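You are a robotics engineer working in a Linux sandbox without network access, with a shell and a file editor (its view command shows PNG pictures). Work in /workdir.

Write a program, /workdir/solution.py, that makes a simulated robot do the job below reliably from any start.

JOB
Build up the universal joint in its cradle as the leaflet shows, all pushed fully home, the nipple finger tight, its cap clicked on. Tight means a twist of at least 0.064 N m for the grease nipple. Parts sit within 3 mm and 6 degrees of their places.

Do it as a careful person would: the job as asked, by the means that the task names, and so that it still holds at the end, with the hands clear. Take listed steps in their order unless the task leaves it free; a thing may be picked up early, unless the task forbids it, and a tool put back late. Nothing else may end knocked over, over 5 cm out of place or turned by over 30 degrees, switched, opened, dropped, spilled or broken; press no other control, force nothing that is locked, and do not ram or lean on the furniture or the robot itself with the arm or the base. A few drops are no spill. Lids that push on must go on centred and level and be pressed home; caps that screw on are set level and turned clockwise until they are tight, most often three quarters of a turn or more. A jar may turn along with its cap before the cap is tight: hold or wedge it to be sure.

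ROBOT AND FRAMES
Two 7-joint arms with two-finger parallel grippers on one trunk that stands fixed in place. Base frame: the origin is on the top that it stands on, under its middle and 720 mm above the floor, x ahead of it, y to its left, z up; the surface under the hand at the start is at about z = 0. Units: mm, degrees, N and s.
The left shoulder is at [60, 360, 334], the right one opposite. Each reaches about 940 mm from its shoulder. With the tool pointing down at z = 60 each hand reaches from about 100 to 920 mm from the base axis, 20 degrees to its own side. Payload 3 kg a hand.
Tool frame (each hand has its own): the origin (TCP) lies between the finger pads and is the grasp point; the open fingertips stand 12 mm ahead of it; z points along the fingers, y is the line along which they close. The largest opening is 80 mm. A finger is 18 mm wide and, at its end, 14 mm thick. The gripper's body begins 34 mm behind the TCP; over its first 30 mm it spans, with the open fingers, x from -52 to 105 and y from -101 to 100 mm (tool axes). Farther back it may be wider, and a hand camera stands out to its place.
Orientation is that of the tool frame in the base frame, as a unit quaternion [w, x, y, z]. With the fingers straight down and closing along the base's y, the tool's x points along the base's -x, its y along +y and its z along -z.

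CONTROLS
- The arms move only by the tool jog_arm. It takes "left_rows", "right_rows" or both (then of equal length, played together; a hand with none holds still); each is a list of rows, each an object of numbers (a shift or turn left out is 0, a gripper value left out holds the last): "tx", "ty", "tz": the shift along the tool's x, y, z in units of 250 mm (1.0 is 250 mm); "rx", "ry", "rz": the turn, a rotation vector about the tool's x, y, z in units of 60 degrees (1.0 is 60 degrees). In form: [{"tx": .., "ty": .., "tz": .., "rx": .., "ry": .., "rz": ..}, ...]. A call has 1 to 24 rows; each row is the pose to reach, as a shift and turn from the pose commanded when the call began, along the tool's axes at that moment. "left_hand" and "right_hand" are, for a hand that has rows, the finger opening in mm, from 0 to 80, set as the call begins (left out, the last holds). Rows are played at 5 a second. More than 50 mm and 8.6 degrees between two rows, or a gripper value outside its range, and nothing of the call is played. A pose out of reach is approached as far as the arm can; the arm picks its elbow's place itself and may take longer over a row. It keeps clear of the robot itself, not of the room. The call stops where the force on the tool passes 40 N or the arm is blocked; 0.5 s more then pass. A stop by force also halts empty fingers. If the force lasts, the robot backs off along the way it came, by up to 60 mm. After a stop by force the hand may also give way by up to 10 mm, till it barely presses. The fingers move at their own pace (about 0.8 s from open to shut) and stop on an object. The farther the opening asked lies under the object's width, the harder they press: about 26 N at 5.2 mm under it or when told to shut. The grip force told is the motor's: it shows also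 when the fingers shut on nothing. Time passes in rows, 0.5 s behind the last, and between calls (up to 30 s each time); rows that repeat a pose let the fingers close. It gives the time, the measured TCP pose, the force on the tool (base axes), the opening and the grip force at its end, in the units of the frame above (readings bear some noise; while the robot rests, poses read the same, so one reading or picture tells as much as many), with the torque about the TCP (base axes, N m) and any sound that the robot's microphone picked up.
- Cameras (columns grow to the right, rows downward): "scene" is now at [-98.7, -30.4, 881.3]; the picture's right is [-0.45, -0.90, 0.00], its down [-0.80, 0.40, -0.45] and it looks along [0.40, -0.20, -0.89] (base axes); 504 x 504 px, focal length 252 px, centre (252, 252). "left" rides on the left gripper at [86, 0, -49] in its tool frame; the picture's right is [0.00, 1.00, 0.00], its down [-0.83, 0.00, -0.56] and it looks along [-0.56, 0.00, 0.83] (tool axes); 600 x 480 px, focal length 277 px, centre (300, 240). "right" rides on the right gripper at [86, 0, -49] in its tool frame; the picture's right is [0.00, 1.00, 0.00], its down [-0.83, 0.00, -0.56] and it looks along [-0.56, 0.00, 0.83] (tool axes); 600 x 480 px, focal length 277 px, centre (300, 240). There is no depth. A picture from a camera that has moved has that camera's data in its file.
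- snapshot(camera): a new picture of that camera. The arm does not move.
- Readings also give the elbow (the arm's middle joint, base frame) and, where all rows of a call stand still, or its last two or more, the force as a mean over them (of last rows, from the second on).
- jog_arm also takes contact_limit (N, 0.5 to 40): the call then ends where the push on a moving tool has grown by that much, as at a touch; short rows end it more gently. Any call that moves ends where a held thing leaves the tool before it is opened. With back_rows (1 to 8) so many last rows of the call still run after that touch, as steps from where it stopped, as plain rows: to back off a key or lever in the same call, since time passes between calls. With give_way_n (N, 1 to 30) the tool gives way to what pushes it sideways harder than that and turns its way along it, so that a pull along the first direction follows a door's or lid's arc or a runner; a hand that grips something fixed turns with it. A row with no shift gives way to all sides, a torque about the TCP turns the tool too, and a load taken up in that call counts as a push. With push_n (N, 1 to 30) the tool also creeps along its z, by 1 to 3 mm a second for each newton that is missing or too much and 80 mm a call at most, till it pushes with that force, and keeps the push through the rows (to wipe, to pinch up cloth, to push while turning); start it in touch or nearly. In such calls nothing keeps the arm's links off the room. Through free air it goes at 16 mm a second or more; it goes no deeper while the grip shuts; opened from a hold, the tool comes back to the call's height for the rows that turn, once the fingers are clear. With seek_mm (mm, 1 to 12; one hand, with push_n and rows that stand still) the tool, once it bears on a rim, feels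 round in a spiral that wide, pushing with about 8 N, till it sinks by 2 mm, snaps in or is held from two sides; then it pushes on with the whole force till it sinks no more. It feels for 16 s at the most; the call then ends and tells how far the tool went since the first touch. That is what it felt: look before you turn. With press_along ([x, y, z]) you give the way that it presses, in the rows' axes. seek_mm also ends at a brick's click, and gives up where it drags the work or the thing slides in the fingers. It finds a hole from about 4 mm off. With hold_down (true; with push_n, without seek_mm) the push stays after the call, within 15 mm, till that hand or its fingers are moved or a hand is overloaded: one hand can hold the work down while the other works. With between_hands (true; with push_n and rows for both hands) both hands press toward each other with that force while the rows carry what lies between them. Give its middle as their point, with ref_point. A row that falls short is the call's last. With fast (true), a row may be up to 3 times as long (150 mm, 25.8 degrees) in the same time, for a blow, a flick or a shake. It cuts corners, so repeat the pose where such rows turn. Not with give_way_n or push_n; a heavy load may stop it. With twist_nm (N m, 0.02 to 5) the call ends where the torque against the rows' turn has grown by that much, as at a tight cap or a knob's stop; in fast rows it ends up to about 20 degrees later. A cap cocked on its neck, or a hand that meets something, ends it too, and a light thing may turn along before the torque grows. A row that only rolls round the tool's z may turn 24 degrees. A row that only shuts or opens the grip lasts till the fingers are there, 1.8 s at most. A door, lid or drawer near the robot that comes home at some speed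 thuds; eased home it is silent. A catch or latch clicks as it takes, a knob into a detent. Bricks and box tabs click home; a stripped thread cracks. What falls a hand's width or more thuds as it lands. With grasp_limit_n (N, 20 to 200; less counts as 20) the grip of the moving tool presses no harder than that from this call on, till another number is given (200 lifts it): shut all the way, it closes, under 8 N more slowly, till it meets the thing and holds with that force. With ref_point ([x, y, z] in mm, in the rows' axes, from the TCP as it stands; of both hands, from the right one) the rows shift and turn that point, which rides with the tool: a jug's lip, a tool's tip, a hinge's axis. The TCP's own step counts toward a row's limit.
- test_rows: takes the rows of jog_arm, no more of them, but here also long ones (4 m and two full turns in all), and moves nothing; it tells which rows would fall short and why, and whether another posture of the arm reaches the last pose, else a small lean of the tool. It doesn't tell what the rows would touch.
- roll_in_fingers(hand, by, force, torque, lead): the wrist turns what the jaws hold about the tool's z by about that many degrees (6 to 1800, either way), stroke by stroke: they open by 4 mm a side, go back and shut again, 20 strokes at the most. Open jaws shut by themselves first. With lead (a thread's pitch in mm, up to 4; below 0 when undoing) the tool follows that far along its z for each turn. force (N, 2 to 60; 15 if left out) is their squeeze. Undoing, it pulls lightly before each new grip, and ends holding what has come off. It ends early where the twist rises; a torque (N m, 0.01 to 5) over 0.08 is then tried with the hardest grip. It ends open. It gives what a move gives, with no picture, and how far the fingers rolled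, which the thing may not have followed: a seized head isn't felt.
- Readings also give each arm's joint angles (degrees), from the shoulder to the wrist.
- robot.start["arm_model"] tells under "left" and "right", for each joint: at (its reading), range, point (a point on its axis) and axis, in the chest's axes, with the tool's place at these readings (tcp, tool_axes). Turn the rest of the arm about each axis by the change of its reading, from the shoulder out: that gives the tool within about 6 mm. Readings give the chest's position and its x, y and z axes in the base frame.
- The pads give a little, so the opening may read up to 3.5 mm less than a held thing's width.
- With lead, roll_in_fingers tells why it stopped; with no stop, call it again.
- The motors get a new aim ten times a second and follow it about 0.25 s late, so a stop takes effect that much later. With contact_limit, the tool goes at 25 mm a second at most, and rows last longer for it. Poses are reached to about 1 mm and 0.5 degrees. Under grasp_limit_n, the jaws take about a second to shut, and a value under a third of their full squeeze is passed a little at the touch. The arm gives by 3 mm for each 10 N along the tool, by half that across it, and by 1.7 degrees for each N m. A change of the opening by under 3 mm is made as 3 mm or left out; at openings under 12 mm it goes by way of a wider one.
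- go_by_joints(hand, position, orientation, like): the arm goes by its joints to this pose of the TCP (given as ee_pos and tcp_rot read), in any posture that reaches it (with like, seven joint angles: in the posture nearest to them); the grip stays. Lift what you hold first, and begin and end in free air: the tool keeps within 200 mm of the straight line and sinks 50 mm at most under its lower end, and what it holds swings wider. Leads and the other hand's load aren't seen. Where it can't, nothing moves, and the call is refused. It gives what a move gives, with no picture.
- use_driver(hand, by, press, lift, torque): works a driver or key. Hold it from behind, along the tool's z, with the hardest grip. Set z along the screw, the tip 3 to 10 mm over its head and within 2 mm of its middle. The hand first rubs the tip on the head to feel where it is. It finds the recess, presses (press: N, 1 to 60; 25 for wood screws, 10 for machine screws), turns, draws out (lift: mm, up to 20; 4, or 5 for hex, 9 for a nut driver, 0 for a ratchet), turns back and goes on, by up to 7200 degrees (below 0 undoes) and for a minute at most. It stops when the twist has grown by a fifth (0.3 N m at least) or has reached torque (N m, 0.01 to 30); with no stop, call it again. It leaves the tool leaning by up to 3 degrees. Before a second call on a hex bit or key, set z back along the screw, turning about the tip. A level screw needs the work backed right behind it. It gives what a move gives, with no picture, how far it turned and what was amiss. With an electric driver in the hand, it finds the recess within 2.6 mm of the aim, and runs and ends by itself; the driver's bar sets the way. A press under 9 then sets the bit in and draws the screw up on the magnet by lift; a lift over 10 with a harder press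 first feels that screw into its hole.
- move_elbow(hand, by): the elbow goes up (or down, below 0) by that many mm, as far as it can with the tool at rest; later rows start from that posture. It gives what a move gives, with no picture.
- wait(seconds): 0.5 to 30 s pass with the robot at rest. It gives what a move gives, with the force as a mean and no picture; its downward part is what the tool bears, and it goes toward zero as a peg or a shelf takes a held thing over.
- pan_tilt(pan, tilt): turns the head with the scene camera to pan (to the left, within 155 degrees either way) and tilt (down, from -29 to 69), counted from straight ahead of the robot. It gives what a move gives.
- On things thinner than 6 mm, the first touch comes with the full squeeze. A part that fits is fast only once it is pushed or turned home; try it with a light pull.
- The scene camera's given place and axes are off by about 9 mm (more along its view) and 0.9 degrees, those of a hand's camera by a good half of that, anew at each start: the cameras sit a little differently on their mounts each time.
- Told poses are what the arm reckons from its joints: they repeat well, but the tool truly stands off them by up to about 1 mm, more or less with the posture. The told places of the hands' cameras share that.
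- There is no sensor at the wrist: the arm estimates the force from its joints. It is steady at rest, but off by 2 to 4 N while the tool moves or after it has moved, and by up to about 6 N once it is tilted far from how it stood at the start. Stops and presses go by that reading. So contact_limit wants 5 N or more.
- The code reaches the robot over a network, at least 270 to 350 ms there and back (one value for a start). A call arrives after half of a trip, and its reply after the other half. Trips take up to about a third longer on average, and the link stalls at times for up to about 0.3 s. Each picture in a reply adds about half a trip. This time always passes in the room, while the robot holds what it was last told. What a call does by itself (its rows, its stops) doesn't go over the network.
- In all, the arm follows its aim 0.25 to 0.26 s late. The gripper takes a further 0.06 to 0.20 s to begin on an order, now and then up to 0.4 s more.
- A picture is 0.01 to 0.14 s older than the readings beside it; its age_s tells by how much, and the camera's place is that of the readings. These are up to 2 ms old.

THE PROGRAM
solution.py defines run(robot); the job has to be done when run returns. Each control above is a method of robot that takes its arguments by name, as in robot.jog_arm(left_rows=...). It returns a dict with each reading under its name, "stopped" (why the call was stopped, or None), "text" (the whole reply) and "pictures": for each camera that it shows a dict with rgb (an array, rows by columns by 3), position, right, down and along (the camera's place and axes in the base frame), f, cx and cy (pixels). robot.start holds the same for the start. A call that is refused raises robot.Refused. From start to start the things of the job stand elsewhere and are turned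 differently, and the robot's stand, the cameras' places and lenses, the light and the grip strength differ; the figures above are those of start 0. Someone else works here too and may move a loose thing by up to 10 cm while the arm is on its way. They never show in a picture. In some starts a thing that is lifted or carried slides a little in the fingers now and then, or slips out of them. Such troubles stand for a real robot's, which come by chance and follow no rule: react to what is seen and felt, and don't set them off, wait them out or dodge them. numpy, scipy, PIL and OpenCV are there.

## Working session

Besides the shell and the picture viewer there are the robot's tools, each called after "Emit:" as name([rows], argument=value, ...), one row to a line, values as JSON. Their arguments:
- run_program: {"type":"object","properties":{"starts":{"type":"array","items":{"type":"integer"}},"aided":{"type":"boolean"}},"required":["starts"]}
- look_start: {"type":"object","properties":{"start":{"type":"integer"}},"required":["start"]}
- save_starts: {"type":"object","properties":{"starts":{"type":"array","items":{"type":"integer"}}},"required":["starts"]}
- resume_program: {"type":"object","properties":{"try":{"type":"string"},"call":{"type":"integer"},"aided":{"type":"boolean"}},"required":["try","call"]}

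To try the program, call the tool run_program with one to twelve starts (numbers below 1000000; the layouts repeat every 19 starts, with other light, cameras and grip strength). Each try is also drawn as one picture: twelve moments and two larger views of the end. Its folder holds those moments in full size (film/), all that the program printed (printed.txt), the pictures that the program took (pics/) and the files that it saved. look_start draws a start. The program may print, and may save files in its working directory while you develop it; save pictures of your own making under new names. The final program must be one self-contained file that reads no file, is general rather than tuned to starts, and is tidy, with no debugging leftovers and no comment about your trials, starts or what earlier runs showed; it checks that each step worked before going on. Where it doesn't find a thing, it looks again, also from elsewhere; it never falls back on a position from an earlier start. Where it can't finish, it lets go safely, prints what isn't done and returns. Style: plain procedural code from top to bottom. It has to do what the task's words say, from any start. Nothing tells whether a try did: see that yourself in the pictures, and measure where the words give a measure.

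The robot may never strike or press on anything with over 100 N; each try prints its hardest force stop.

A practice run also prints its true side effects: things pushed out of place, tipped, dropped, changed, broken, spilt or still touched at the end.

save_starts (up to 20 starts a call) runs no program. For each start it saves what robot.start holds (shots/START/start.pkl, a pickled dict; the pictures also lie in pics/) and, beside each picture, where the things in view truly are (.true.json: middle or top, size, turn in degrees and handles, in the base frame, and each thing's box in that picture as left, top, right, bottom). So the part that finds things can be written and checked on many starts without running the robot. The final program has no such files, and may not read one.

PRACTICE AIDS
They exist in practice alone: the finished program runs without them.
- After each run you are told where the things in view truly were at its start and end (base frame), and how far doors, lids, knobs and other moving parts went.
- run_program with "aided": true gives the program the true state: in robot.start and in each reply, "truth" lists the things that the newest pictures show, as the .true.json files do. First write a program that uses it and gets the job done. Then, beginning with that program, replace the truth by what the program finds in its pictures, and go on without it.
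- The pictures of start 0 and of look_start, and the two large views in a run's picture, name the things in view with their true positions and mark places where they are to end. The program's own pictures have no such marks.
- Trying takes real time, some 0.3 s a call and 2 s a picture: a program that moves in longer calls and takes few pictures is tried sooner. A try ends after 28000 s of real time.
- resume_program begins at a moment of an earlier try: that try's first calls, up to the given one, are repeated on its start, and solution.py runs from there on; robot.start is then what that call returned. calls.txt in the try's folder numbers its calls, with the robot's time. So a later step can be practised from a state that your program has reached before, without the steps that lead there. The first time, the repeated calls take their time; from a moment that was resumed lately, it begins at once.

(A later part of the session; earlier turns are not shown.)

```bash
cd /workdir; cat src/10_geometry* src/20_arm* src/30_room* src/40_motion*
```

```text
"""Builds up the universal joint: dust rings, seals, needle cups, grease nipple, dust cap.

Lengths are in mm and angles in degrees. A pose is a pair (position, rotation matrix) in the base frame.
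"""
import itertools

import cv2
import numpy as np
from scipy.optimize import least_squares
from scipy.spatial.transform import Rotation

X, Y, Z = np.eye(3)
HANDS = ("left", "right")
STATE = {}


# ---------------------------------------------------------------- geometry

def unit(v):
    v = np.asarray(v, float)
    return v / np.maximum(np.linalg.norm(v, axis=-1, keepdims=True), 1e-9)


def length(v):
    return np.linalg.norm(v, axis=-1)


def turn(vector):
    """Rotation matrices of rotation vectors."""
    return Rotation.from_rotvec(np.asarray(vector, float), degrees=True).as_matrix()


def turn_vector(matrix):
    return Rotation.from_matrix(matrix).as_rotvec(degrees=True)


def about(axis, angles):
    """Rotation matrices about one of the coordinate axes."""
    return turn(np.multiply.outer(angles, axis))


def swing(a, b):
    """The smallest rotation that takes direction a to direction b."""
    normal = np.cross(unit(a), unit(b))
    return turn(unit(normal) * np.degrees(np.arctan2(length(normal), unit(a) @ unit(b))))


def angle_between(a, b):
    return np.degrees(np.arccos(np.clip(unit(a) @ unit(b), -1, 1)))


def compose(a, b):
    return a[0] + a[1] @ b[0], a[1] @ b[1]


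def inverse(a):
    return -a[1].T @ a[0], a[1].T


def shifted(pose, by):
    return pose[0] + by, pose[1]


def place(pose, points):
    return pose[0] + np.asarray(points, float) @ pose[1].T


def moved(cylinders, pose):
    return [(place(pose, centre), pose[1] @ axis, *sizes) for centre, axis, *sizes in cylinders]


def spun(pose, angle):
    """A pose turned about its own z."""
    return pose[0], pose[1] @ about(Z, angle)


# ---------------------------------------------------------------- the arms

# The left arm is reckoned as the mirror image of the right one.
MIRROR = {"left": np.diag([1.0, -1.0, 1.0]), "right": np.eye(3)}
DOWN = np.diag([-1.0, 1.0, -1.0])
UPPER_ARM = np.array([82.5, 0.0, 316.0])
FOREARM = np.array([-82.5, 0.0, 384.0])
WRIST_TO_TCP = np.array([88.0, 0.0, -207.0])
LIMITS = np.array([[-164, 164], [-99, 99], [-164, 164], [6, 174], [-164, 164], [-33, 179], [-209, 119]], float)
PARKED = {"left": np.array([-10, -20, 0, 125, 0, 75, -10.0]), "right": np.array([15, -45, 0, 110, 0, 115, 0.0])}
FINGERTIP = 12.0
PAD_HALF_WIDTH = 8.6

# Balls (x, y, z, radius) that fill the links, each in its own frame.
SHOULDER_BALLS = [(0, -65, 0, 60), (0, 0, 0, 60), (0, 65, 0, 60)]
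UPPER_BALLS = [(0, 0, 70, 58), (0, 0, 140, 58), (0, 0, 210, 58), (82, -55, 316, 58), (82, 55, 316, 58)]
FOREARM_BALLS = [(-82, 0, 100, 58), (-82, 0, 170, 56), (-82, 0, 240, 50)]
WRIST_BALLS = [(0, y, z, 48) for y in (-60, 60) for z in (-80, 0)]
FLANGE_BALLS = [(88, 0, z, 45) for z in (40, 0, -40, -80)]
HAND_BALLS = ([(x, y, -46, 12) for x in (-12, 12) for y in np.linspace(-90, 90, 19)]
              + [(0, y, -74, 29) for y in np.linspace(-75, 75, 7)]
              + [(92, 0, -72, 22), (55, 0, -80, 20), (-38, 0, -66, 20), (0, -62, -122, 26), (0, 62, -122, 26)])


def finger_balls(opening):
    pads = [(x, y, z, 3) for x in (-6, 0, 6) for y in (3, 11.4) for z in (9, 3, -3)]
    shanks = [(0, 13, -14, 10), (0, 17, -26, 11)]
    return np.array([(x, side * (y + opening / 2), z, r) for side in (-1, 1) for x, y, z, r in pads + shanks])


def link_frames(hand, joints):
    """Origins and axes of shoulder, upper arm, forearm, wrist, flange and tool for many postures."""
    q = np.atleast_2d(joints)
    shoulder = np.tile(STATE["shoulder"][hand] @ MIRROR[hand], (len(q), 1))
    r1 = about(Z, q[:, 0])
    r3 = r1 @ about(Y, q[:, 1]) @ about(Z, q[:, 2])
    r4 = r3 @ about(Y, q[:, 3])
    r5 = r4 @ about(Z, q[:, 4])
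    r6 = r5 @ about(Y, q[:, 5] - 180)
    elbow = shoulder + r3 @ UPPER_ARM
    wrist = elbow + r4 @ FOREARM
    frames = [(shoulder, r1), (shoulder, r3), (elbow, r4), (wrist, r5), (wrist, r6),
              (wrist + r6 @ WRIST_TO_TCP, r6 @ about(Z, -q[:, 6]) @ DOWN)]
    return [(p @ MIRROR[hand], MIRROR[hand] @ r @ MIRROR[hand]) for p, r in frames]


def tool_at(hand, joints):
    position, axes = link_frames(hand, joints)[-1]
    return position[0], axes[0]


def postures(hand, pose):
    """The joint angles that reach a tool pose, sampled along the last joint."""
    mirror = MIRROR[hand]
    q7 = np.arange(LIMITS[6, 0], LIMITS[6, 1], 2.5)
    r6 = mirror @ pose[1] @ mirror @ DOWN @ about(Z, q7)
    wrist = mirror @ (pose[0] - STATE["shoulder"][hand]) - r6 @ WRIST_TO_TCP
    upper, fore = length(UPPER_ARM), length(FOREARM)
    cosine = (upper ** 2 + fore ** 2 - length(wrist) ** 2) / (2 * upper * fore)
    q4 = 180 - np.degrees(np.arccos(np.clip(cosine, -1, 1))) + angle_between(UPPER_ARM, FOREARM)
    from_forearm = about(Y, -q4) @ UPPER_ARM + FOREARM
    from_flange = np.einsum("nji,nj->ni", r6, wrist)
    sine = from_flange[:, 1] / from_forearm[:, 0]
    possible = (abs(cosine) < 1) & (abs(sine) < 1)
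    roll = np.degrees(np.arcsin(np.clip(sine, -1, 1)))
    found = []
    for q5 in (-roll, roll % 360 - 180):
        from_wrist = np.einsum("nji,nj->ni", about(Z, q5), from_forearm)
        bend = np.degrees(np.arctan2(from_wrist[:, 0], from_wrist[:, 2])
                          - np.arctan2(from_flange[:, 0], from_flange[:, 2]))
        r3 = r6 @ about(Y, -bend) @ about(Z, -q5) @ about(Y, -q4)
        for sign in (1, -1):
            shoulder = np.degrees([np.arctan2(sign * r3[:, 1, 2], sign * r3[:, 0, 2]),
                                   sign * np.arccos(np.clip(r3[:, 2, 2], -1, 1)),
                                   np.arctan2(sign * r3[:, 2, 1], -sign * r3[:, 2, 0])])
            found.append(np.c_[shoulder.T, q4, q5, bend % 360 - 180, q7][possible])
    found = np.vstack(found)
    return found[joint_room(found) > 2]


def joint_room(joints):
    """Degrees left to the nearest joint limit or to the stretched elbow."""
    room = np.minimum(joints - LIMITS[:, 0], LIMITS[:, 1] - joints).min(axis=-1)
    return np.minimum(room, joints[..., 3] - 38)


def balls_of(frames, groups):
    """Centres (postures, balls, 3) and radii of groups of balls that ride on these frames."""
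    groups = [np.array(group, float) for group in groups]
    centres = [p[:, None] + group[:, :3] @ r.transpose(0, 2, 1) for (p, r), group in zip(frames, groups)]
    return np.concatenate(centres, axis=1), np.concatenate([group[:, 3] for group in groups])


def ball_gap(a, b):
    """The smallest gap between two sets of balls, for each posture."""
    p, q = a[0].astype(np.float32), b[0].astype(np.float32)
    square = (p * p).sum(-1)[:, :, None] + (q * q).sum(-1)[:, None] - 2 * p @ q.transpose(0, 2, 1)
    return (np.sqrt(abs(square)) - np.add.outer(a[1], b[1], dtype=np.float32)).min(axis=(1, 2))


def cylinder_gap(balls, cylinders):
    """The smallest gap between balls and cylinders (centre, axis, half length, radius), for each posture."""
    centre, axis, half, radius = (np.array(column, float) for column in zip(*cylinders))
    along = balls[0] @ axis.T - (centre * axis).sum(1)
    square = (balls[0] ** 2).sum(-1)[..., None] - 2 * balls[0] @ centre.T + (centre ** 2).sum(1)
    axial, radial = abs(along) - half, np.sqrt(np.maximum(square - along ** 2, 0)) - radius
    gap = np.hypot(np.maximum(axial, 0), np.maximum(radial, 0)) + np.minimum(np.maximum(axial, radial), 0)
    return (gap - balls[1][:, None]).min(axis=(1, 2))


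def robot_gap(hand, frames, other_joints):
    """How clear an arm is of itself, the bases, the mast and the other arm."""
    links = [SHOULDER_BALLS, UPPER_BALLS, FOREARM_BALLS, WRIST_BALLS, FLANGE_BALLS, HAND_BALLS[::3] + HAND_BALLS[-5:]]
    fixed = [((-60, 0, 450), Z, 450, 60)]
    for x, y, z in STATE["shoulder"].values():
        fixed += [((x, y, z - 100), Z, 100, 55), ((x, y, z - 260), Z, 74, 78)]
    outer = balls_of(frames[2:], links[2:])
    other = balls_of(link_frames(other_hand(hand), other_joints), links)
    return np.min([cylinder_gap(outer, fixed),
                   ball_gap(balls_of(frames[3:], links[3:]), balls_of(frames[:2], links[:2])),
                   ball_gap(balls_of(frames[1:], links[1:]), other)], axis=0)


def other_hand(hand):
    return HANDS[hand == "left"]


# ---------------------------------------------------------------- the kit

# The kit's frame lies in the middle of the cross: z up, x the way that the closed ends of the cups face.
BOARD_TOP = -79.0
BOARD_THICKNESS = 15.0
BOARD_CORNERS = np.array([[-120.0, -264.0], [160.0, 256.0]])
JOURNALS = np.array([-X, Y, X, -Y])
JOURNAL_END = 64.0
JOURNAL_RADIUS = 11.0
CROSS_TOP = 17.0
PINS = [((x, y, -5), Z, 13, 3) for x in (-19.5, 19.5) for y in (-19.5, 19.5)]
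CROSS_CYLINDERS = ([((0, 0, -76), Z, 3, 42), ((0, 0, -45), Z, 28, 28), ((0, 0, 0), Z, CROSS_TOP, 22)] + PINS
                   + [((0, 0, 0), axis, half, radius) for axis in (X, Y) for half, radius in ((64, 11), (31, 15))])
NIPPLE_CYLINDERS = [((0, 0, -5.25), Z, 7.75, 8.5), ((0, 0, 0), Z, 13, 4)]

# For each kind of part: its radius, half its length, its width across, and how far from the middle of the cross
# it sits when home.
RADIUS = {"dust ring": 18.0, "seal": 17.5, "cup": 19.0, "nipple": 8.5, "cap": 7.0}
HALF = {"dust ring": 2.5, "seal": 3.0, "cup": 13.5, "nipple": 13.0, "cap": 7.0}
WIDTH = {"dust ring": 36.0, "seal": 35.0, "cup": 38.0, "nipple": 15.0, "cap": 14.0}
HOME = {"dust ring": 33.5, "seal": 39.0, "cup": 55.5, "nipple": 23.0, "cap": 33.0}
RINGS = ("dust ring", "seal")
HOLDERS = {"dust ring": [(x, 149.0, -61.0) for x in (99.0, 41.0, -17.0, -75.0)],
           "seal": [(x, 229.0, -61.5) for x in (99.0, 41.0, -17.0, -75.0)],
           "cup": [(x, y, -60.0) for x in (20.0, -65.0) for y in (-229.0, -149.0)],
           "nipple": [(105.0, -150.0, -61.0)],
           "cap": []}
FREE_SPOTS = [(110.0, 60.0, BOARD_TOP), (110.0, -70.0, BOARD_TOP), (-70.0, 85.0, BOARD_TOP)]

# A part is a dict: its kind, what it is "on" (the kit, the cross, a hand, or None if it is lost), its pose there,
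# the axes of the cross that are its goal and its seat for now, how often it would not go on, whether it is fast
# (tight or clicked on), and whether it is home. A part's z is its own axis, which points away from the cross.


def upright(axis):
    """Axes with z along a direction and x as far up as can be."""
    side = unit(np.cross(axis, Z)) if abs(axis[2]) < 0.99 else unit(np.cross(axis, X))
    return np.column_stack([np.cross(side, axis), side, axis])


def holder_poses(kind):
    return [(np.array(centre), about(Z, 30) if kind == "nipple" else upright(X)) for centre in HOLDERS[kind]]


def list_parts():
    """All parts in the order of the leaflet. The cap has no holder, so it has yet to be found."""
    return [{"kind": kind, "on": "kit" if HOLDERS[kind] else None, "pose": pose, "goal": None, "seat": None,
             "misses": 0, "fast": False, "home": False}
            for kind in HOLDERS for pose in holder_poses(kind) or [(X * 20, np.eye(3))]]


def frame_of(name):
    return tool_pose(name) if name in HANDS else STATE[name or "kit"]


def pose_of(part):
    return compose(frame_of(part["on"]), part["pose"])


def note_pose(part, on, pose):
    part.update(on=on, pose=compose(inverse(frame_of(on)), pose))


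def note_lost(part):
    """A lost part keeps the pose in which it was last known."""
    note_pose(part, None, pose_of(part))
    part.update(home=False, fast=False)


def is_pinch(grip):
    """Whether the fingers close along the axis of the part."""
    return abs(grip[1][2, 1]) > 0.7


def width_in(kind, grip):
    return 2 * HALF[kind] if is_pinch(grip) else WIDTH[kind]


def parts_on(*names):
    return [part for part in STATE["parts"] if part["on"] in names]


def others(parts, without):
    return [part for part in parts if not any(part is gone for gone in without)]


def obstacles(without=()):
    """The cross, the holders and the parts, as cylinders."""
    slots = [((x + side * 5, y, BOARD_TOP + 5.5), Y, 20, 4.5)
             for x, y, _ in HOLDERS["dust ring"] + HOLDERS["seal"] for side in (-1, 1)]
    frames = [wall for x, y, _ in HOLDERS["cup"] for side in (-1, 1)
              for wall in (((x, y + side * 18.5, BOARD_TOP + 5), X, 19.5, 2.5),
                           ((x + side * 17, y, BOARD_TOP + 6), Y, 20.5, 3))]
    stands = [((x, y, BOARD_TOP), Z, 13, 14) for x, y, _ in HOLDERS["nipple"]]
    things = moved(CROSS_CYLINDERS, STATE["cross"]) + moved(slots + frames + stands, STATE["kit"])
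    for part in others(parts_on("kit", "cross"), without):
        shape = [((0, 0, 0), Z, HALF[part["kind"]], RADIUS[part["kind"]])]
        things += moved(NIPPLE_CYLINDERS if part["kind"] == "nipple" else shape, pose_of(part))
    return things


def off_board(points):
    """How far points lie beside the board."""
    flat = place(inverse(STATE["kit"]), points)[..., :2]
    return length(flat - np.clip(flat, *BOARD_CORNERS))


def over_cross(points):
    return length((points - STATE["cross"][0])[..., :2]) < 35


def on_ground(points):
    """The points under these on the board, on the table or on top of the cross."""
    level = np.where(over_cross(points), CROSS_TOP, BOARD_TOP - BOARD_THICKNESS * (off_board(points) > 0))
    return points + np.multiply.outer(STATE["kit"][0][2] + level - points[..., 2], Z)


def resting_poses(kind, spot, pitches, step):
    """Poses in which a part touches the ground at a spot, with its axis pitched from the upright by these angles."""
    return [(spot + Z * (HALF[kind] * abs(axis[2]) + WIDTH[kind] / 2 * length(axis[:2])), upright(axis))
            for pitch in pitches
            for axis in about(Z, np.arange(0, 360, step if pitch % 180 else 360)) @ about(Y, pitch) @ Z]


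def board_gap(balls):
    """The gap to the board and the table."""
    above = balls[0][..., 2] - STATE["kit"][0][2] - BOARD_TOP
    gaps = np.minimum(np.hypot(off_board(balls[0]), np.maximum(above, 0)), above + BOARD_THICKNESS)
    return (gaps - balls[1]).min(axis=1)


def ground_gap(balls, clutter):
    """The gap to the board and to whatever may stand round it, the higher the farther off.

    Beyond the row of seals the bench goes on, so taller things are allowed for there.
    """
    beyond = place(inverse(STATE["kit"]), balls[0])[..., 1] > BOARD_CORNERS[1, 1]
    height = np.clip(1.3 * (off_board(balls[0]) + beyond * balls[1] / 2 - 25), 0, np.maximum(clutter, beyond * 85))
    return (balls[0][..., 2] - balls[1] - height - STATE["kit"][0][2] - BOARD_TOP).min(axis=1)


def grasp_gaps(poses, openings, things):
    """How clear of these things the hand is in each of these poses, and how clear its fingers are.

    The first figure is below zero if anything would touch, the ground included.
    """
    frame = [tuple(np.array(column) for column in zip(*poses))]
    body = balls_of(frame, [HAND_BALLS])
    fingers = balls_of(frame, [np.vstack([finger_balls(opening) for opening in openings])])
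    body_gap, finger_gap = np.minimum(cylinder_gap(body, things), ground_gap(body, 15)), cylinder_gap(fingers, things)
    return np.where(np.minimum(finger_gap, board_gap(fingers)) < 0, -1, body_gap - 3), finger_gap


def stroke_gaps(stroke, openings, things):
    """How clear the hand and its fingers stay on their way through these poses."""
    if grasp_gaps(stroke[:2], openings, things)[0].min() < 0:
        return -1, -1
    poses = [pose for a, b in zip(stroke, stroke[1:]) for pose in line(a, b, 12)]
    return np.min(grasp_gaps(poses, openings, things), axis=1)


def travel_slack(hand, joints, things):
    """For many postures, how much more room there is than travelling needs: to the kit, and to the robot."""
    frames = link_frames(hand, joints)
    load = [(*part["pose"][0], 22) for part in parts_on(hand)]
    tool = np.vstack([HAND_BALLS, finger_balls(reading(hand, "opening"))[::2]] + load)
    balls = balls_of(frames[3:], [WRIST_BALLS, FLANGE_BALLS, tool])
    reach = 800 - length(frames[-1][0][:, :2] - STATE["kit"][0][:2] * 0.5)
    room = np.min([cylinder_gap(balls, things), ground_gap(balls, 265), reach], axis=0)
    return np.c_[room - 30, robot_gap(hand, frames, reading(other_hand(hand), "joint angles")) - 40]



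# ---------------------------------------------------------------- moving

def reading(hand, name):
    return np.array(STATE["readings"][f"{hand}_{name}"], float)


def tool_pose(hand):
    w, x, y, z = reading(hand, "tcp_rot")
    return reading(hand, "ee_pos"), Rotation.from_quat([x, y, z, w]).as_matrix()


def aimed_pose(hand):
    """The pose that the arm was last told to hold; rows count from there."""
    return STATE["aim"].get(hand) or tool_pose(hand)


def note_reply(hand, reply, aim=None):
    """Keeps the readings after a move, and tells whether it was played in full. Notices a part that has slipped out."""
    STATE["readings"] = reply
    STATE["heard"] += str(reply.get("heard", ""))
    played = aim is not None and not reply["stopped"] and not any("out of reach" in key for key in reply)
    STATE["aim"][hand] = aim if played else None
    for part in parts_on(hand):
        shut = reading(hand, "opening") < 0.4 * width_in(part["kind"], inverse(part["pose"]))
        if shut or reading(hand, "grip_force") < 1 or "left the tool" in str(reply["stopped"]):
            print(f"The {part['kind']} has slipped out of the fingers.")
            note_lost(part)
    return played


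def rows_to(hand, poses):
    rows = []
    for pose in poses:
        shift, axes = compose(inverse(aimed_pose(hand)), pose)
        values = np.r_[shift / 250, turn_vector(axes) / 60]
        rows.append(dict(zip(("tx", "ty", "tz", "rx", "ry", "rz"), values.tolist())))
    return rows


def line(start, end, step):
    spin = turn_vector(end[1] @ start[1].T)
    count = int(max(length(end[0] - start[0]) / step, length(spin) / 8)) + 1
    return [(start[0] + (end[0] - start[0]) * k, turn(spin * k) @ start[1]) for k in np.arange(1, count + 1) / count]


def jog(robot, hand, poses, opening=None, **options):
    """Plays poses as rows. Tells whether the last one was reached."""
    if opening is not None:
        options[f"{hand}_hand"] = float(opening)
    reply = robot.jog_arm(**{f"{hand}_rows": rows_to(hand, poses)}, **options)
    reached = note_reply(hand, reply, poses[-1])
    debug('jog', hand, reply, poses[-1])  # DEV
    return reached


def move(robot, hand, *legs, opening=None, **options):
    """Moves the tool along straight legs (pose, mm per row). Tells whether it got to the end."""
    poses = [aimed_pose(hand)]
    for pose, step in legs:
        poses += line(poses[-1], pose, step)
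    return all(jog(robot, hand, poses[k:k + 24], opening, **options) for k in range(1, len(poses), 24))


def settle(robot, hand, tolerance):
    """Makes up for what the tool stands off its aim. Tells whether it is near enough."""
    aim = aimed_pose(hand)
    for _ in range(2):
        if tolerance < length(tool_pose(hand)[0] - aim[0]) < 5:
            STATE["aim"][hand] = None
            move(robot, hand, (aim, 5))
    return length(tool_pose(hand)[0] - aim[0]) < tolerance + 1


def set_fingers(robot, hand, opening):
    jog(robot, hand, [aimed_pose(hand)] * 3, opening)
    return float(reading(hand, "opening"))


def go_by_joints(robot, hand, joints):
    position, axes = tool_at(hand, joints)
    x, y, z, w = Rotation.from_matrix(axes).as_quat().tolist()
    try:
        reply = robot.go_by_joints(hand=hand, position=position.tolist(), orientation=[w, x, y, z],
                                   like=joints.tolist())
    except robot.Refused as e:  # DEV
        print('   refused', joints.round(), e)  # DEV
        return False  # DEV
    except robot.Refused:
        return False
    reached = note_reply(hand, reply, (position, axes))
    debug('goq', hand, reply, (position, axes), joints)  # DEV
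    return reached and abs(reading(hand, "joint angles") - joints).max() < 25


def hops(hand, start, goal):
    """Splits a move of the joints into hops in which the tool keeps near a straight line."""
    path = link_frames(hand, np.linspace(start, goal, 9))[-1][0]
    if abs(goal - start).max() < 100 and length(path - np.linspace(path[0], path[-1], 9)).max() < 35:
        return [goal]
    return hops(hand, start, (start + goal) / 2) + hops(hand, (start + goal) / 2, goal)


def arches(hand, start, goal):
    """Simple paths between two postures, the lowest first."""
    yield [start, goal]
    for height, shares in itertools.product((20, 40, 70, 110), ([0.5], [0.2, 0.8])):
        path = []
        for joints in start + np.outer(shares, goal - start):
            found = postures(hand, shifted(tool_at(hand, joints), Z * height))
            path.append(found[length(found - joints).argmin()] if len(found) else joints)
        yield [start] + path + [goal]


def find_route(hand, start, goal, seed):
    """Postures that lead from start to goal with room to spare, or None."""
    ends, things = np.array([start, goal]), obstacles()
    at_ends = travel_slack(hand, ends, things) - 2

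    def free(a, b):
        joints = np.linspace(a, b, int(abs(b - a).max() / 2.5) + 2)
        needed = (at_ends + 0.3 * length(joints[:, None] - ends)[..., None]).min(axis=1)
        return (travel_slack(hand, joints, things) >= np.minimum(needed, 0)).all()

    def walk_back(node):
        return [node[0]] + (walk_back(node[1]) if node[1] else [])

    random = np.random.default_rng(seed)
    trees = [[(start, None)], [(goal, None)]]
    path = next((arch for arch in arches(hand, start, goal) if seed == 0 and all(map(free, arch, arch[1:]))), None)
    for count in range(1500):
        if path:
            break
        side = count % 2
        aim = start + (goal - start) * random.random() + random.normal(0, min(5 + count / 6, 60), 7)
        aim = np.clip(aim, LIMITS[:, 0] + 4, LIMITS[:, 1] - 4)
        near = min(trees[side], key=lambda node: length(node[0] - aim))
        new = near[0] + (aim - near[0]) * min(1, 60 / length(aim - near[0]))
        if free(near[0], new):
            trees[side].append((new, near))
            across = min(trees[1 - side], key=lambda node: length(node[0] - new))
            if free(new, across[0]):
                path = (walk_back(trees[side][-1])[::-1] + walk_back(across))[::1 - 2 * side]
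    if path is None:
        return None
    route, at = [], 0
    while at < len(path) - 1:
        ahead = next(k for k in range(len(path) - 1, at, -1) if k == at + 1 or free(path[at], path[k]))
        route += hops(hand, path[at], path[ahead])
        at = ahead
    return route


def travel(robot, hand, joints):
    """Takes an arm to a posture through free air. Tells whether it got there with what it held."""
    load = len(parts_on(hand))
    for seed in range(3):
        route = find_route(hand, reading(hand, "joint angles"), joints, seed)
        if route is None:
            return False
        if all(go_by_joints(robot, hand, waypoint) and len(parts_on(hand)) == load for waypoint in route):
            return True
        if len(parts_on(hand)) < load:
            return False
    return False


def park(robot, hand):
    return abs(reading(hand, "joint angles") - PARKED[hand]).max() < 10 or travel(robot, hand, PARKED[hand])


def backed(pose, by):
    return shifted(pose, -by * pose[1][:, 2])


# ---------------------------------------------------------------- choosing how to reach
# A stroke is a list of tool poses: the arm travels to the first by its joints and goes on by rows.
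# An option is (merit, hand, stroke, posture to begin in); a merit is about 1 at best.

def ease(hand, joints, margin):
    """1 where a posture leaves plenty of room, 0 or less where it comes within a margin of the robot."""
    gap = robot_gap(hand, link_frames(hand, joints), PARKED[other_hand(hand)])
    return np.minimum(np.minimum((gap - margin) / 30, (joint_room(joints) - 3) / 15), 1)


def effort(a, b):
    """The merit that a move between two postures costs."""
    return abs(a - b).max() / 900


def ways_to_play(hand, stroke, margin):
    """Clearly different postures in which to begin a stroke, as (merit, posture), the best first."""
    chain = [postures(hand, stroke[0])[::2]]
    for pose in stroke[1:]:
        ahead = postures(hand, pose) if len(chain[0]) else []
        if not len(ahead):
            return []
        steps = length(chain[-1][:, None] - ahead)
        chain = [joints[steps.min(axis=1) < 70] for joints in chain + [ahead[steps.argmin(axis=1)]]]
    if not len(chain[0]):
        return []
    first, least = chain[0], ease(hand, np.vstack(chain), margin).reshape(len(chain), -1).min(axis=0)
    merit = least - abs(first[:, [1, 2, 4]]).sum(axis=1) / 1000
    ways = []
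    for k in np.argsort(-merit):
        if least[k] > 0 and len(ways) < 3 and all(length(first[k] - way[1]) > 60 for way in ways):
            ways.append((merit[k], first[k]))
    return ways


def repeats(stroke):
    """How often a stroke much like this one has been begun for the part in hand."""
    return sum(length(stroke[1][0] - tried[0]) < 15 and length(turn_vector(stroke[1][1] @ tried[1].T)) < 12
               for tried in STATE["tried"])


def ranked(hand, strokes, openings, without=(), margin=20):
    """The options that a hand has to play one of these strokes, the best first."""
    options, things = [], obstacles(without)
    gaps = [stroke_gaps(stroke, openings, things) for stroke in strokes]
    plenty = min(max([finger_gap for gap, finger_gap in gaps if gap > 0], default=0), 4)
    for stroke, (gap, finger_gap) in zip(strokes, gaps):
        if gap > 0:
            cost = (max(0, 8 - gap) / 16 + max(0, plenty - finger_gap) / 10 + 0.3 * repeats(stroke)
                    + angle_between(stroke[0][1][:, 2], -Z) / 150)
            options += [(merit - cost, hand, stroke, posture) for merit, posture in ways_to_play(hand, stroke, margin)]
    return sorted(options, key=lambda option: -option[0])


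def begin_best(robot, options):
    """Takes a hand to the start of the best stroke that the robot can play. Gives hand and stroke, or None twice."""
    def worth(option):
        merit, hand, stroke, posture = option
        aims = {**PARKED, hand: posture}
        return merit - sum(effort(reading(arm, "joint angles"), aims[arm]) for arm in HANDS)

    load = len(parts_on(*HANDS))
    for _ in range(5):
        if not options or len(parts_on(*HANDS)) < load:
            break
        merit, hand, stroke, posture = max(options, key=worth)
        print(f'   begin {hand} merit {merit:.2f} at', stroke[1][0].round(1), 'z', stroke[1][1][:, 2].round(2), 'x', stroke[1][1][:, 0].round(2))  # DEV
        STATE["tried"].append(stroke[1])
        if park(robot, other_hand(hand)) and travel(robot, hand, posture):
            text = robot.test_rows(**{f"{hand}_rows": rows_to(hand, stroke)})["text"]
            if "short" not in text:
                return hand, stroke
            print('   stroke refused', posture.round(), text)  # DEV
        options = [option for option in options if option[1] != hand or length(option[3] - posture) > 25]
    return None, None
```

```bash
cd /workdir; cat src/50_vision* src/55_models* src/60_finding*
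```

```text
# ---------------------------------------------------------------- seeing
# Things are modelled as tubes (centre, axis, half length, outer radius, inner radius), a tube of no length
# being a rim. They are found by laying the rims and the sides of the tubes on the edges in a picture.

NOMINAL_MOUNT = (np.array([86.0, 0.0, -49.3]), about(Y, -34.2) @ about(Z, 90))

# Edges of a finger in the tool frame, y counted from the face of its pad.
FINGER_EDGES = np.array([[(8.6, 9.5, -4), (8.6, 9.5, 9)], [(8.6, 2, 10), (8.6, 12, 10)],
                         [(8.6, 1.5, -5), (8.6, 8, -5)], [(-8.6, 1.5, -5), (-8.6, 7, -5)]])
FINGER_HULLS = ([(x, y, z) for x in (-9, 9) for y in (0, 14.5) for z in (-5, 10.5)],
                [(x, y, z) for x in (-10.5, 10.5) for y, z in ((9, -5), (15, -5), (28, -20), (8, -34), (28, -34))])


def told_camera(picture):
    axes = np.array([picture["right"], picture["down"], picture["along"]], float).T
    return np.array(picture["position"], float), Rotation.from_matrix(axes).as_matrix()


def view_of(camera, picture):
    view = {"camera": camera, "tool": told_camera(picture), "focal": picture["f"],
            "middle": np.array([picture["cx"], picture["cy"]]) - 0.5,
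            "image": cv2.GaussianBlur(np.asarray(picture["rgb"], np.float32), (0, 0), 0.6)}
    if camera in HANDS:
        view["tool"] = shifted(compose(view["tool"], inverse(NOMINAL_MOUNT)), -STATE["told offset"][camera])
        view["opening"] = float(reading(camera, "opening"))
    return view


def take_view(robot, camera):
    view = view_of(camera, robot.snapshot(camera=camera)["pictures"][camera])
    keep(view)  # DEV
    return view


def camera_of(view):
    return compose(view["tool"], STATE["mount"][view["camera"]])


def project(view, points):
    local = place(inverse(camera_of(view)), points)
    return local[..., :2] / np.maximum(local[..., 2:], 1.0) * view["focal"] + view["middle"]


def sample(image, pixels):
    """Values of an image at an array of pixels; black outside it."""
    flat = np.clip(pixels.reshape(-1, 2), -9, 9999).astype(np.float32)
    grid = np.resize(flat, (len(flat) // 1000 + 1, 1000, 2))
    values = cv2.remap(image, grid, None, cv2.INTER_LINEAR).reshape(-1, image.shape[2])
    return values[:len(flat)].reshape(pixels.shape[:-1] + image.shape[2:])


def fill_hull(mask, view, corners, value):
    if place(inverse(camera_of(view)), corners)[:, 2].min() > 15:
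        cv2.fillConvexPoly(mask, cv2.convexHull(project(view, corners).round().astype(np.int32)), value)


def in_sight(view, pixels):
    """Which pixels lie in the picture and clear of the fingers."""
    if "clear" not in view:
        clear = np.zeros(view["image"].shape[:2], np.uint8)
        clear[3:-3, 3:-3] = 1
        for side, hull in itertools.product((-1, 1), FINGER_HULLS):
            fill_hull(clear, view, place(view["tool"], (np.array(hull) + Y * view["opening"] / 2) * [1, side, 1]), 0)
        view["clear"] = cv2.erode(clear, np.ones((3, 3), np.uint8)).astype(np.float32)[..., None]
    return sample(view["clear"], pixels)[..., 0] > 0.9


def hidden(points, eye, tubes):
    """Which points cannot be seen from the eye for these tubes."""
    centre, axis, half, outer, inner = (np.array(column, float) for column in zip(*tubes))
    start, ray = points[:, None] - centre, (eye - points)[:, None]
    along, rate = (start * axis).sum(-1), (ray * axis).sum(-1) + 1e-9
    ends = (np.multiply.outer([-1, 1], np.maximum(half - 0.1, 0))[:, None] - along) / rate
    first, last = np.maximum(ends.min(axis=0), 0), np.minimum(ends.max(axis=0), 1)
    start, ray = start - along[..., None] * axis, ray - rate[..., None] * axis
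    nearest = np.clip(-(start * ray).sum(-1) / ((ray * ray).sum(-1) + 1e-9), first, last)
    radii = [length(start + ray * t[..., None]) for t in (nearest, first, last)]
    return ((first < last) & (radii[0] < outer - 0.1) & (np.maximum(radii[1], radii[2]) > inner + 0.1)).any(axis=1)


def outline(view, tubes, cover=()):
    """Points and directions of what can be seen of the rims and of the sides of the tubes."""
    eye = camera_of(view)[0]
    points, tangents = [np.zeros((0, 3))], [np.zeros((0, 3))]
    for centre, axis, half, radius, _ in tubes:
        sideways = eye - centre - axis * ((eye - centre) @ axis) + 1e-6
        near, side = unit(sideways), unit(np.cross(axis, sideways))
        spacing = max(length(eye - centre) / 90, 0.8)
        if half == 0:
            angles = np.linspace(0, 2 * np.pi, 2 * int(np.pi * radius / spacing) + 8, endpoint=False)
            radial = np.outer(np.cos(angles), near) + np.outer(np.sin(angles), side)
            points.append(centre + radius * radial)
            tangents.append(np.cross(axis, radial))
        elif length(sideways) > radius:
            cosine = radius / length(sideways)
            run = np.outer(np.linspace(0.8 - half, half - 0.8, int(2 * half / spacing) + 2), axis)
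            for sine in (-np.sqrt(1 - cosine ** 2), np.sqrt(1 - cosine ** 2)):
                points.append(centre + run + radius * (cosine * near + sine * side))
                tangents.append(np.tile(axis, (len(run), 1)))
    points, tangents = np.vstack(points), np.vstack(tangents)
    seen = in_sight(view, project(view, points)) & ~hidden(points, eye, list(tubes) + list(cover))
    return points[seen], tangents[seen]


def silhouette(view, tubes, cover=()):
    """Points that show inside the shape of a part, and points that show just round it."""
    eye, centre = camera_of(view)[0], np.mean([piece[0] for piece in tubes], axis=0)
    size = max(length(middle - centre) + np.hypot(half, outer) for middle, _, half, outer, _ in tubes) + 5
    points = place((centre, upright(unit(centre - eye))), grid((size, size, 0), size / 14))
    points = points[in_sight(view, project(view, points))]
    inside, near, around = (hidden(2 * points - eye, eye, [(middle, axis, half + by, outer + by, inner and inner - by)
                                                           for middle, axis, half, outer, inner in tubes if half])
                            for by in (-0.3, 1.5, 5))
    if cover:
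        inside &= ~hidden(points + unit(eye - centre) * (size - 5) * 0.8, eye, cover)
    return points[inside], points[around & ~near]


def normals_of(view, points, tangents):
    return unit(project(view, points + 0.1 * tangents) - project(view, points))[..., ::-1] * [1, -1]


def find_edges(view, points, tangents, reach):
    """For each point, the best edge across its line within reach: its pixel, its normal and a weight."""
    pixels, normals = project(view, points), normals_of(view, points, tangents)
    across = np.arange(-reach - 1, reach + 1.01, 0.5)
    comb = pixels[:, None] + across[:, None] * normals[:, None]
    profile = sum(sample(view["image"], comb + k * normals[:, None, ::-1] * [1, -1]) for k in (-1.5, 0, 1.5)) / 3
    slope = length(profile[:, 2:] - profile[:, :-2])
    before, at, after = slope[:, :-2], slope[:, 1:-1], slope[:, 2:]
    score = np.where((at > before) & (at >= after), np.sqrt(at) * np.exp(-(across[2:-2] / reach) ** 2), 0)
    best = np.arange(len(points)), score.argmax(axis=1)
    offset = across[2:-2][best[1]] + 0.25 * (before - after)[best] / np.minimum((before - 2 * at + after)[best], -1e-6)
    weight = np.where(score[best] > 0, np.clip(at[best] / 15, 0, 1), 0)
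    return pixels + np.clip(offset, -reach, reach)[:, None] * normals, normals, weight


def misfit(view, points, edges):
    return ((project(view, points) - edges[0]) * edges[1]).sum(axis=1) * edges[2]


def support(view, tubes, cover=()):
    """The share of the visible outline that lies on edges; 0 if hardly any of it is visible."""
    points, tangents = outline(view, tubes, cover)
    if len(points) < 5:
        return 0.0
    pixels, _, weight = find_edges(view, points, tangents, 2.5)
    return float(np.mean((length(pixels - project(view, points)) < 1.2) * np.clip(weight * 2.5 - 0.5, 0, 1)))


def edge_scores(view, points, tangents, blur):
    """For many sets of points, how strongly edges run through them in the directions of the tangents."""
    if blur not in view:
        gx, gy = (cv2.Sobel(view["image"], cv2.CV_32F, *order) / 8 for order in ((1, 0), (0, 1)))
        xx, yy, xy = (gx * gx).sum(-1), (gy * gy).sum(-1), (gx * gy).sum(-1)
        field = np.dstack([xx - yy, 2 * xy]) / (xx + yy + 30)[..., None]
        view[blur] = cv2.GaussianBlur(field, (0, 0), blur)
    normals = normals_of(view, points, tangents)
    doubled = np.stack([normals[..., 0] ** 2 - normals[..., 1] ** 2, 2 * normals[..., 0] * normals[..., 1]], axis=-1)
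    return (sample(view[blur], project(view, points)) * doubled).sum(axis=-1).mean(axis=-1)


def grid(spans, steps):
    """All offsets within these spans."""
    counts = np.floor_divide(spans, steps)
    return np.array(list(itertools.product(*(np.arange(-count, count + 1) for count in counts)))) * steps


def search_pose(views, tubes, poses, shifts, cover=(), blur=1.0, reluctance=0.0, kind=None):
    """Tries each pose of a model at all shifts. Gives the one that matches the pictures best, and its score.

    With the kind of a part, its colour counts as well as its outline.
    """
    best, best_score = poses[0], -1.0
    for pose in poses:
        scores = -reluctance * (length(shifts) + length(turn_vector(pose[1] @ poses[0][1].T)) / 4)
        for view in views:
            points, tangents = outline(view, moved(tubes, pose), cover)
            if len(points) < 8:
                scores -= 1
                continue
            thin = len(points) // 200 + 1
            scores += edge_scores(view, points[::thin] + shifts[:, None], tangents[::thin], blur)
            if kind in COLOUR:
                scores += 0.5 * colour_contrast(view, kind, pose, cover, shifts)
        if scores.max() > best_score:
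            best, best_score = shifted(pose, shifts[scores.argmax()]), scores.max()
    return best, best_score


def nudged(pose, change):
    return compose(pose, (change[:3], turn(change[3:])))


def fit_pose(views, tubes, pose, spread, cover=(), reaches=(4, 2.5, 1.5), prior=None):
    """Refines the pose of a model. Spread tells how far it may shift and turn from the prior, in its own axes."""
    prior = prior or pose
    shift, axes = compose(inverse(prior), pose)
    change = np.r_[shift, turn_vector(axes)]
    for reach in reaches:
        pose = nudged(prior, change)
        found = []
        for view in views:
            points, tangents = outline(view, moved(tubes, pose), cover)
            if len(points):
                found.append((view, place(inverse(pose), points), find_edges(view, points, tangents, reach)))

        def residuals(trial):
            errors = np.concatenate([[0]] + [misfit(view, place(nudged(prior, trial), local), edges)
                                             for view, local, edges in found])
            return np.r_[softened(errors, reach / 4), trial / spread]

        change = least_squares(residuals, change, max_nfev=6).x
    return nudged(prior, change)


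def softened(errors, scale):
    """Residuals in which far edges count for little."""
    return np.sign(errors) * scale * np.sqrt(np.log1p((errors / scale) ** 2))


def finger_outline(view):
    ends = FINGER_EDGES + Y * view["opening"] / 2
    points = np.vstack([np.linspace(a, b, 10) * [1, side, 1] for side in (-1, 1) for a, b in ends])
    tangents = np.vstack([np.tile(unit(b - a), (10, 1)) for side in (-1, 1) for a, b in ends])
    return place(view["tool"], points), tangents @ view["tool"][1].T


# ---------------------------------------------------------------- what things look like

def rims(*pairs):
    return [(Z * z, Z, 0, radius, 0) for z, radius in pairs]


def tube(low, high, outer, inner=0):
    return [(Z * (low + high) / 2, Z, (high - low) / 2, outer, inner)]


def ring(half, outer, inner):
    return tube(-half, half, outer, inner) + rims(*itertools.product((-half, half), (outer, inner)))


JOURNAL_TUBES = tube(9.5, 30.5, 15) + tube(30.5, 61.5, 11) + rims((30.5, 15), (30.5, 11), (61.5, 11), (64, 9.2))
CROSS_TUBES = (rims((CROSS_TOP, 18), (CROSS_TOP, 6.6))
               + [piece for axis in JOURNALS for piece in moved(JOURNAL_TUBES, (np.zeros(3), upright(axis)))])
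CROSS_BODY = (tube(-15, 15, 19) + tube(-12, 12, 21) + tube(-7, 7, 23.5) + [(*pin, 0) for pin in PINS]
              + [(axis * 62.7, axis, 1.3, 9.2, 0) for axis in JOURNALS])
CRADLE_TUBES = rims((BOARD_TOP + 6, 42))
PART_TUBES = {"dust ring": ring(2.5, 18, 11.3),
              "seal": ring(3, 17.5, 11.3),
              "cup": tube(-12.7, 12.7, 19) + rims((-13.5, 18.2), (-13.5, 14.3), (-12.7, 19), (9, 19), (13.5, 18.2)),
              "nipple": (tube(-12.5, -5, 5.8) + tube(-5, 2.5, 7.3) + tube(3, 12.5, 2.4)
                         + rims((-13, 5.8), (3, 7.15), (3, 4.2), (9.9, 3.4), (13, 2.4))),
              "cap": tube(-7, 4.8, 7) + tube(4.8, 7, 5.6) + rims((-7, 7.1), (4.8, 7.1), (7, 5.6))}

# Weights of red, green and blue that bring out a colour.
TINTS = {"red": (1.0, -1.5, 0.0), "blue": (-1.0, 0.0, 1.0), "yellow": (-0.35, 1.7, -1.35), "warm": (0.5, 0.5, -1.0)}
COLOUR = {"dust ring": "yellow", "seal": "red", "nipple": "yellow", "cap": "yellow"}
TINT_RANGE = {"yellow": (0.09, 0.205), "red": (-0.02, 0.2)}


def tint(view, colour, points):
    """How much of a colour the picture shows at these points."""
    if colour not in view:
        view[colour] = (view["image"] @ np.float32(TINTS[colour]) / (view["image"].sum(axis=-1) + 30))[..., None]
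    return sample(view[colour], project(view, points))[..., 0]


def colour_contrast(view, kind, pose, cover=(), shifts=np.zeros((1, 3))):
    """For each shift of a part, by how much (up to 1) it has more of its colour than what lies round it."""
    shares = []
    for points in silhouette(view, moved(PART_TUBES[kind], pose), cover):
        tints = tint(view, COLOUR[kind], points[::len(points) // 80 + 1] + shifts[:, None]) if len(points) else [[0]]
        shares.append(np.interp(tints, TINT_RANGE[COLOUR[kind]], (0, 1)).mean(axis=1))
    return shares[0] - shares[1]


def is_seen(view, kind, pose, cover, least):
    """Whether a picture shows a part in this pose: by its outline, and by this much of its colour if it has one."""
    share = support(view, moved(PART_TUBES[kind], pose), cover)
    evidence = colour_contrast(view, kind, pose, cover)[0] if kind in COLOUR else share
    print(f'      support {share:.2f} contrast {evidence:.2f}')  # DEV
    shown(view, moved(PART_TUBES[kind], pose), cover)  # DEV
    return share > 0.4 and evidence > least


def circle(radius, count):
    return about(Z, np.arange(count) * 360 / count) @ (X * radius)


def tubes_of(parts):
    return [piece for part in parts for piece in moved(PART_TUBES[part["kind"]], pose_of(part))]


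def known_tubes(without=()):
    return moved(CROSS_TUBES + CROSS_BODY, STATE["cross"]) + tubes_of(others(parts_on("kit", "cross"), without))


def cleaned(view, kind, tubes=()):
    """A copy of a view from which these tubes are wiped out. For a dust ring, glare is given the colour of brass."""
    known = np.zeros(view["image"].shape[:2], np.uint8)
    for centre, axis, half, radius, _ in tubes:
        rim = centre + circle(radius + 1, 12) @ upright(axis).T
        fill_hull(known, view, np.vstack([rim + axis * (half + 1), rim - axis * (half + 1)]), 1)
    image = np.float32(cv2.inpaint(view["image"].astype(np.uint8), known, 3, cv2.INPAINT_TELEA))
    if kind == "dust ring":
        image[..., 2] *= np.interp(image[..., :2].min(axis=-1), (210, 235), (1, 0.5))
    if 'n' in view: return {**{key: view[key] for key in ("camera", "tool", "focal", "middle", "opening", "n")}, "image": image}  # DEV
    return {**{key: view[key] for key in ("camera", "tool", "focal", "middle", "opening")}, "image": image}


def cross_model():
    """The cross and the parts that are home on it, in its own frame."""
    fitted = [part for part in parts_on("cross") if part["home"]]
    return CROSS_TUBES + moved(tubes_of(fitted), inverse(STATE["cross"]))


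def cross_cover():
    """What else may hide the edges of the cross."""
    loose = [part for part in parts_on("cross", *HANDS) if not part["home"]]
    return moved(CROSS_BODY, STATE["cross"]) + tubes_of(loose)


# ---------------------------------------------------------------- finding the kit

def spot_kit(view):
    """A rough pose of the kit, from the blue foot of its cradle and its row of red seals; None if they do not show."""
    spots = grid((500, 800, 0), 6) + [550, 0, BOARD_THICKNESS - BOARD_TOP]
    foot = spots[:, None] + Z * (BOARD_TOP + 6)
    blue = tint(view, "blue", foot + circle(28, 8)).mean(axis=1) - tint(view, "blue", foot + circle(58, 8)).mean(axis=1)
    best = np.argsort(-blue)[:300]
    turns = about(Z, np.arange(0, 360, 1.5))
    seals = np.array(HOLDERS["seal"]) + Z * 7
    row = np.vstack([seals, (seals[1:] + seals[:-1]) / 2])
    red = tint(view, "red", spots[best, None, None] + row @ turns.transpose(0, 2, 1))
    stripes = np.sort(red[..., :4])[..., 1:].mean(axis=-1) - red[..., 4:].mean(axis=-1)
    score = stripes + np.minimum(blue[best, None], 0.12) * 2
    spot, yaw = np.unravel_index(score.argmax(), score.shape)
    print('spot_kit', spots[best[spot]], yaw * 1.5, blue[best[spot]], stripes[spot, yaw])  # DEV
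    if blue[best[spot]] > 0.05 and stripes[spot, yaw] > 0.12:
        return spots[best[spot]], turns[yaw]
    return None


def look_from_above(robot, hands, targets, openings=itertools.repeat(None)):
    """Pictures of (point, distance) targets, all taken with the tool turned the same, handy way."""
    options = []
    for hand, yaw, pitch, lean in itertools.product(hands, range(0, 360, 30), (10, 34, 52), (-25, 0, 25)):
        axes = about(Z, yaw) @ DOWN @ about(X, lean) @ about(Y, pitch)
        eye, sight = compose((np.zeros(3), axes), STATE["mount"][hand])
        stroke = [(point - sight @ [0, -0.08 * distance, distance] - eye, axes) for point, distance in targets]
        bonus = angle_between(axes[:, 2], -Z) / 150 - angle_between(sight[:, 2], -Z) / 120
        options += [(merit + bonus, *rest) for merit, *rest in ranked(hand, [stroke[:1] + stroke], [80])]
    hand, stroke = begin_best(robot, options)
    views = []
    for pose, opening in zip(stroke[1:] if hand else [], openings):
        if pose is not stroke[0] or opening is not None:
            move(robot, hand, (pose, 25), (pose, 25), (pose, 25), opening=opening)
        views.append(take_view(robot, hand))
    return views


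def fit_mount(views, cross_views, reaches):
    """Corrects where a camera sits on its hand, from its pictures of the fingers and of the cross."""
    hand, cross = views[0]["camera"], STATE["cross"]
    shift, axes = compose(inverse(NOMINAL_MOUNT), STATE["mount"][hand])
    change = np.r_[shift, turn_vector(axes), np.zeros(6)]
    spread = np.array([6, 6, 6, 0.4, 0.4, 0.4, 9, 9, 5, 0.1, 0.1, 5])

    def adopt(trial):
        STATE["mount"][hand], STATE["cross"] = nudged(NOMINAL_MOUNT, trial[:6]), nudged(cross, trial[6:])

    for reach in reaches:
        fingers = [(view, finger_outline(view)[0], find_edges(view, *finger_outline(view), reach)) for view in views]
        crosses = []
        for view in cross_views:
            view.pop("clear", None)
            points, tangents = outline(view, moved(CROSS_TUBES, STATE["cross"]), cross_cover())
            crosses.append((view, place(inverse(STATE["cross"]), points), find_edges(view, points, tangents, reach)))

        def residuals(trial):
            adopt(trial)
            errors = [misfit(view, points, edges) for view, points, edges in fingers]
            errors += [misfit(view, place(STATE["cross"], local), edges) for view, local, edges in crosses]
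            return np.r_[softened(np.concatenate(errors), reach / 4), trial / spread]

        change = least_squares(residuals, change, max_nfev=8).x
        adopt(change)
    print('   mount', hand, change.round(2))  # DEV


def search_cross(view, span):
    """Looks for the cross up to this far from where it was thought to be."""
    turned = [spun(STATE["cross"], yaw) for yaw in sorted(range(-span // 4, span // 4 + 1, 3), key=abs)]
    STATE["cross"] = search_pose([view], cross_model() + CRADLE_TUBES, turned, grid((span, span, 0), 3), blur=2.0)[0]


def calibrate(robot, hand):
    """Measures the camera's place on the hand, and the pose of the cross. Gives an overview, or None if it fails."""
    centre, own_side = STATE["cross"][0], -Y @ MIRROR[hand]
    targets = [(centre + own_side * 70, 350), (centre, 250), (centre + X * 45, 200), (centre - own_side * 35, 185)]
    views = look_from_above(robot, [hand], targets, (80, 55, 20, 70))
    if not views:
        return None
    STATE["mount"][hand] = NOMINAL_MOUNT
    shifts, scores = grid((15, 15, 15), 1.5), 0
    for view in views:
        points, tangents = finger_outline(view)
        scores = scores + edge_scores(view, points - (shifts @ view["tool"][1].T)[:, None], tangents, 1.5)
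    STATE["mount"][hand] = shifted(NOMINAL_MOUNT, shifts[scores.argmax()])
    fit_mount(views, [], (5, 3))
    search_cross(views[1], 60)
    fit_mount(views, views, (6, 4, 2.5, 1.5))
    # Each arm is a little off in its own way, so the kit is put halfway between what the two have measured.
    STATE["kit"] = (STATE["cross"][0] + (STATE["cross"][0] if hand == "right" else centre)) / 2, STATE["cross"][1]
    supports = [support(view, moved(CROSS_TUBES, STATE["cross"]), cross_cover()) for view in views]
    print('   calibrated', hand, STATE["cross"][0].round(2), turn_vector(STATE["cross"][1]).round(2), np.round(supports, 2))  # DEV
    return views[0] if min(supports) > 0.4 else None


def find_kit(robot):
    """Finds the kit with the head's camera and measures it with those of both hands. Gives their overviews."""
    for pan in (None, 0, -35, 35, -15):
        if pan is None:
            view = view_of("scene", robot.start["pictures"]["scene"])
        else:
            STATE["readings"] = robot.pan_tilt(pan=pan, tilt=60)
            view = take_view(robot, "scene")
        STATE["kit"] = STATE["cross"] = spot_kit(view)
        if STATE["kit"] is not None:
            overviews = list(itertools.takewhile(bool, (calibrate(robot, hand) for hand in HANDS[::-1])))
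            if len(overviews) == len(HANDS):
                return overviews
    return []
```

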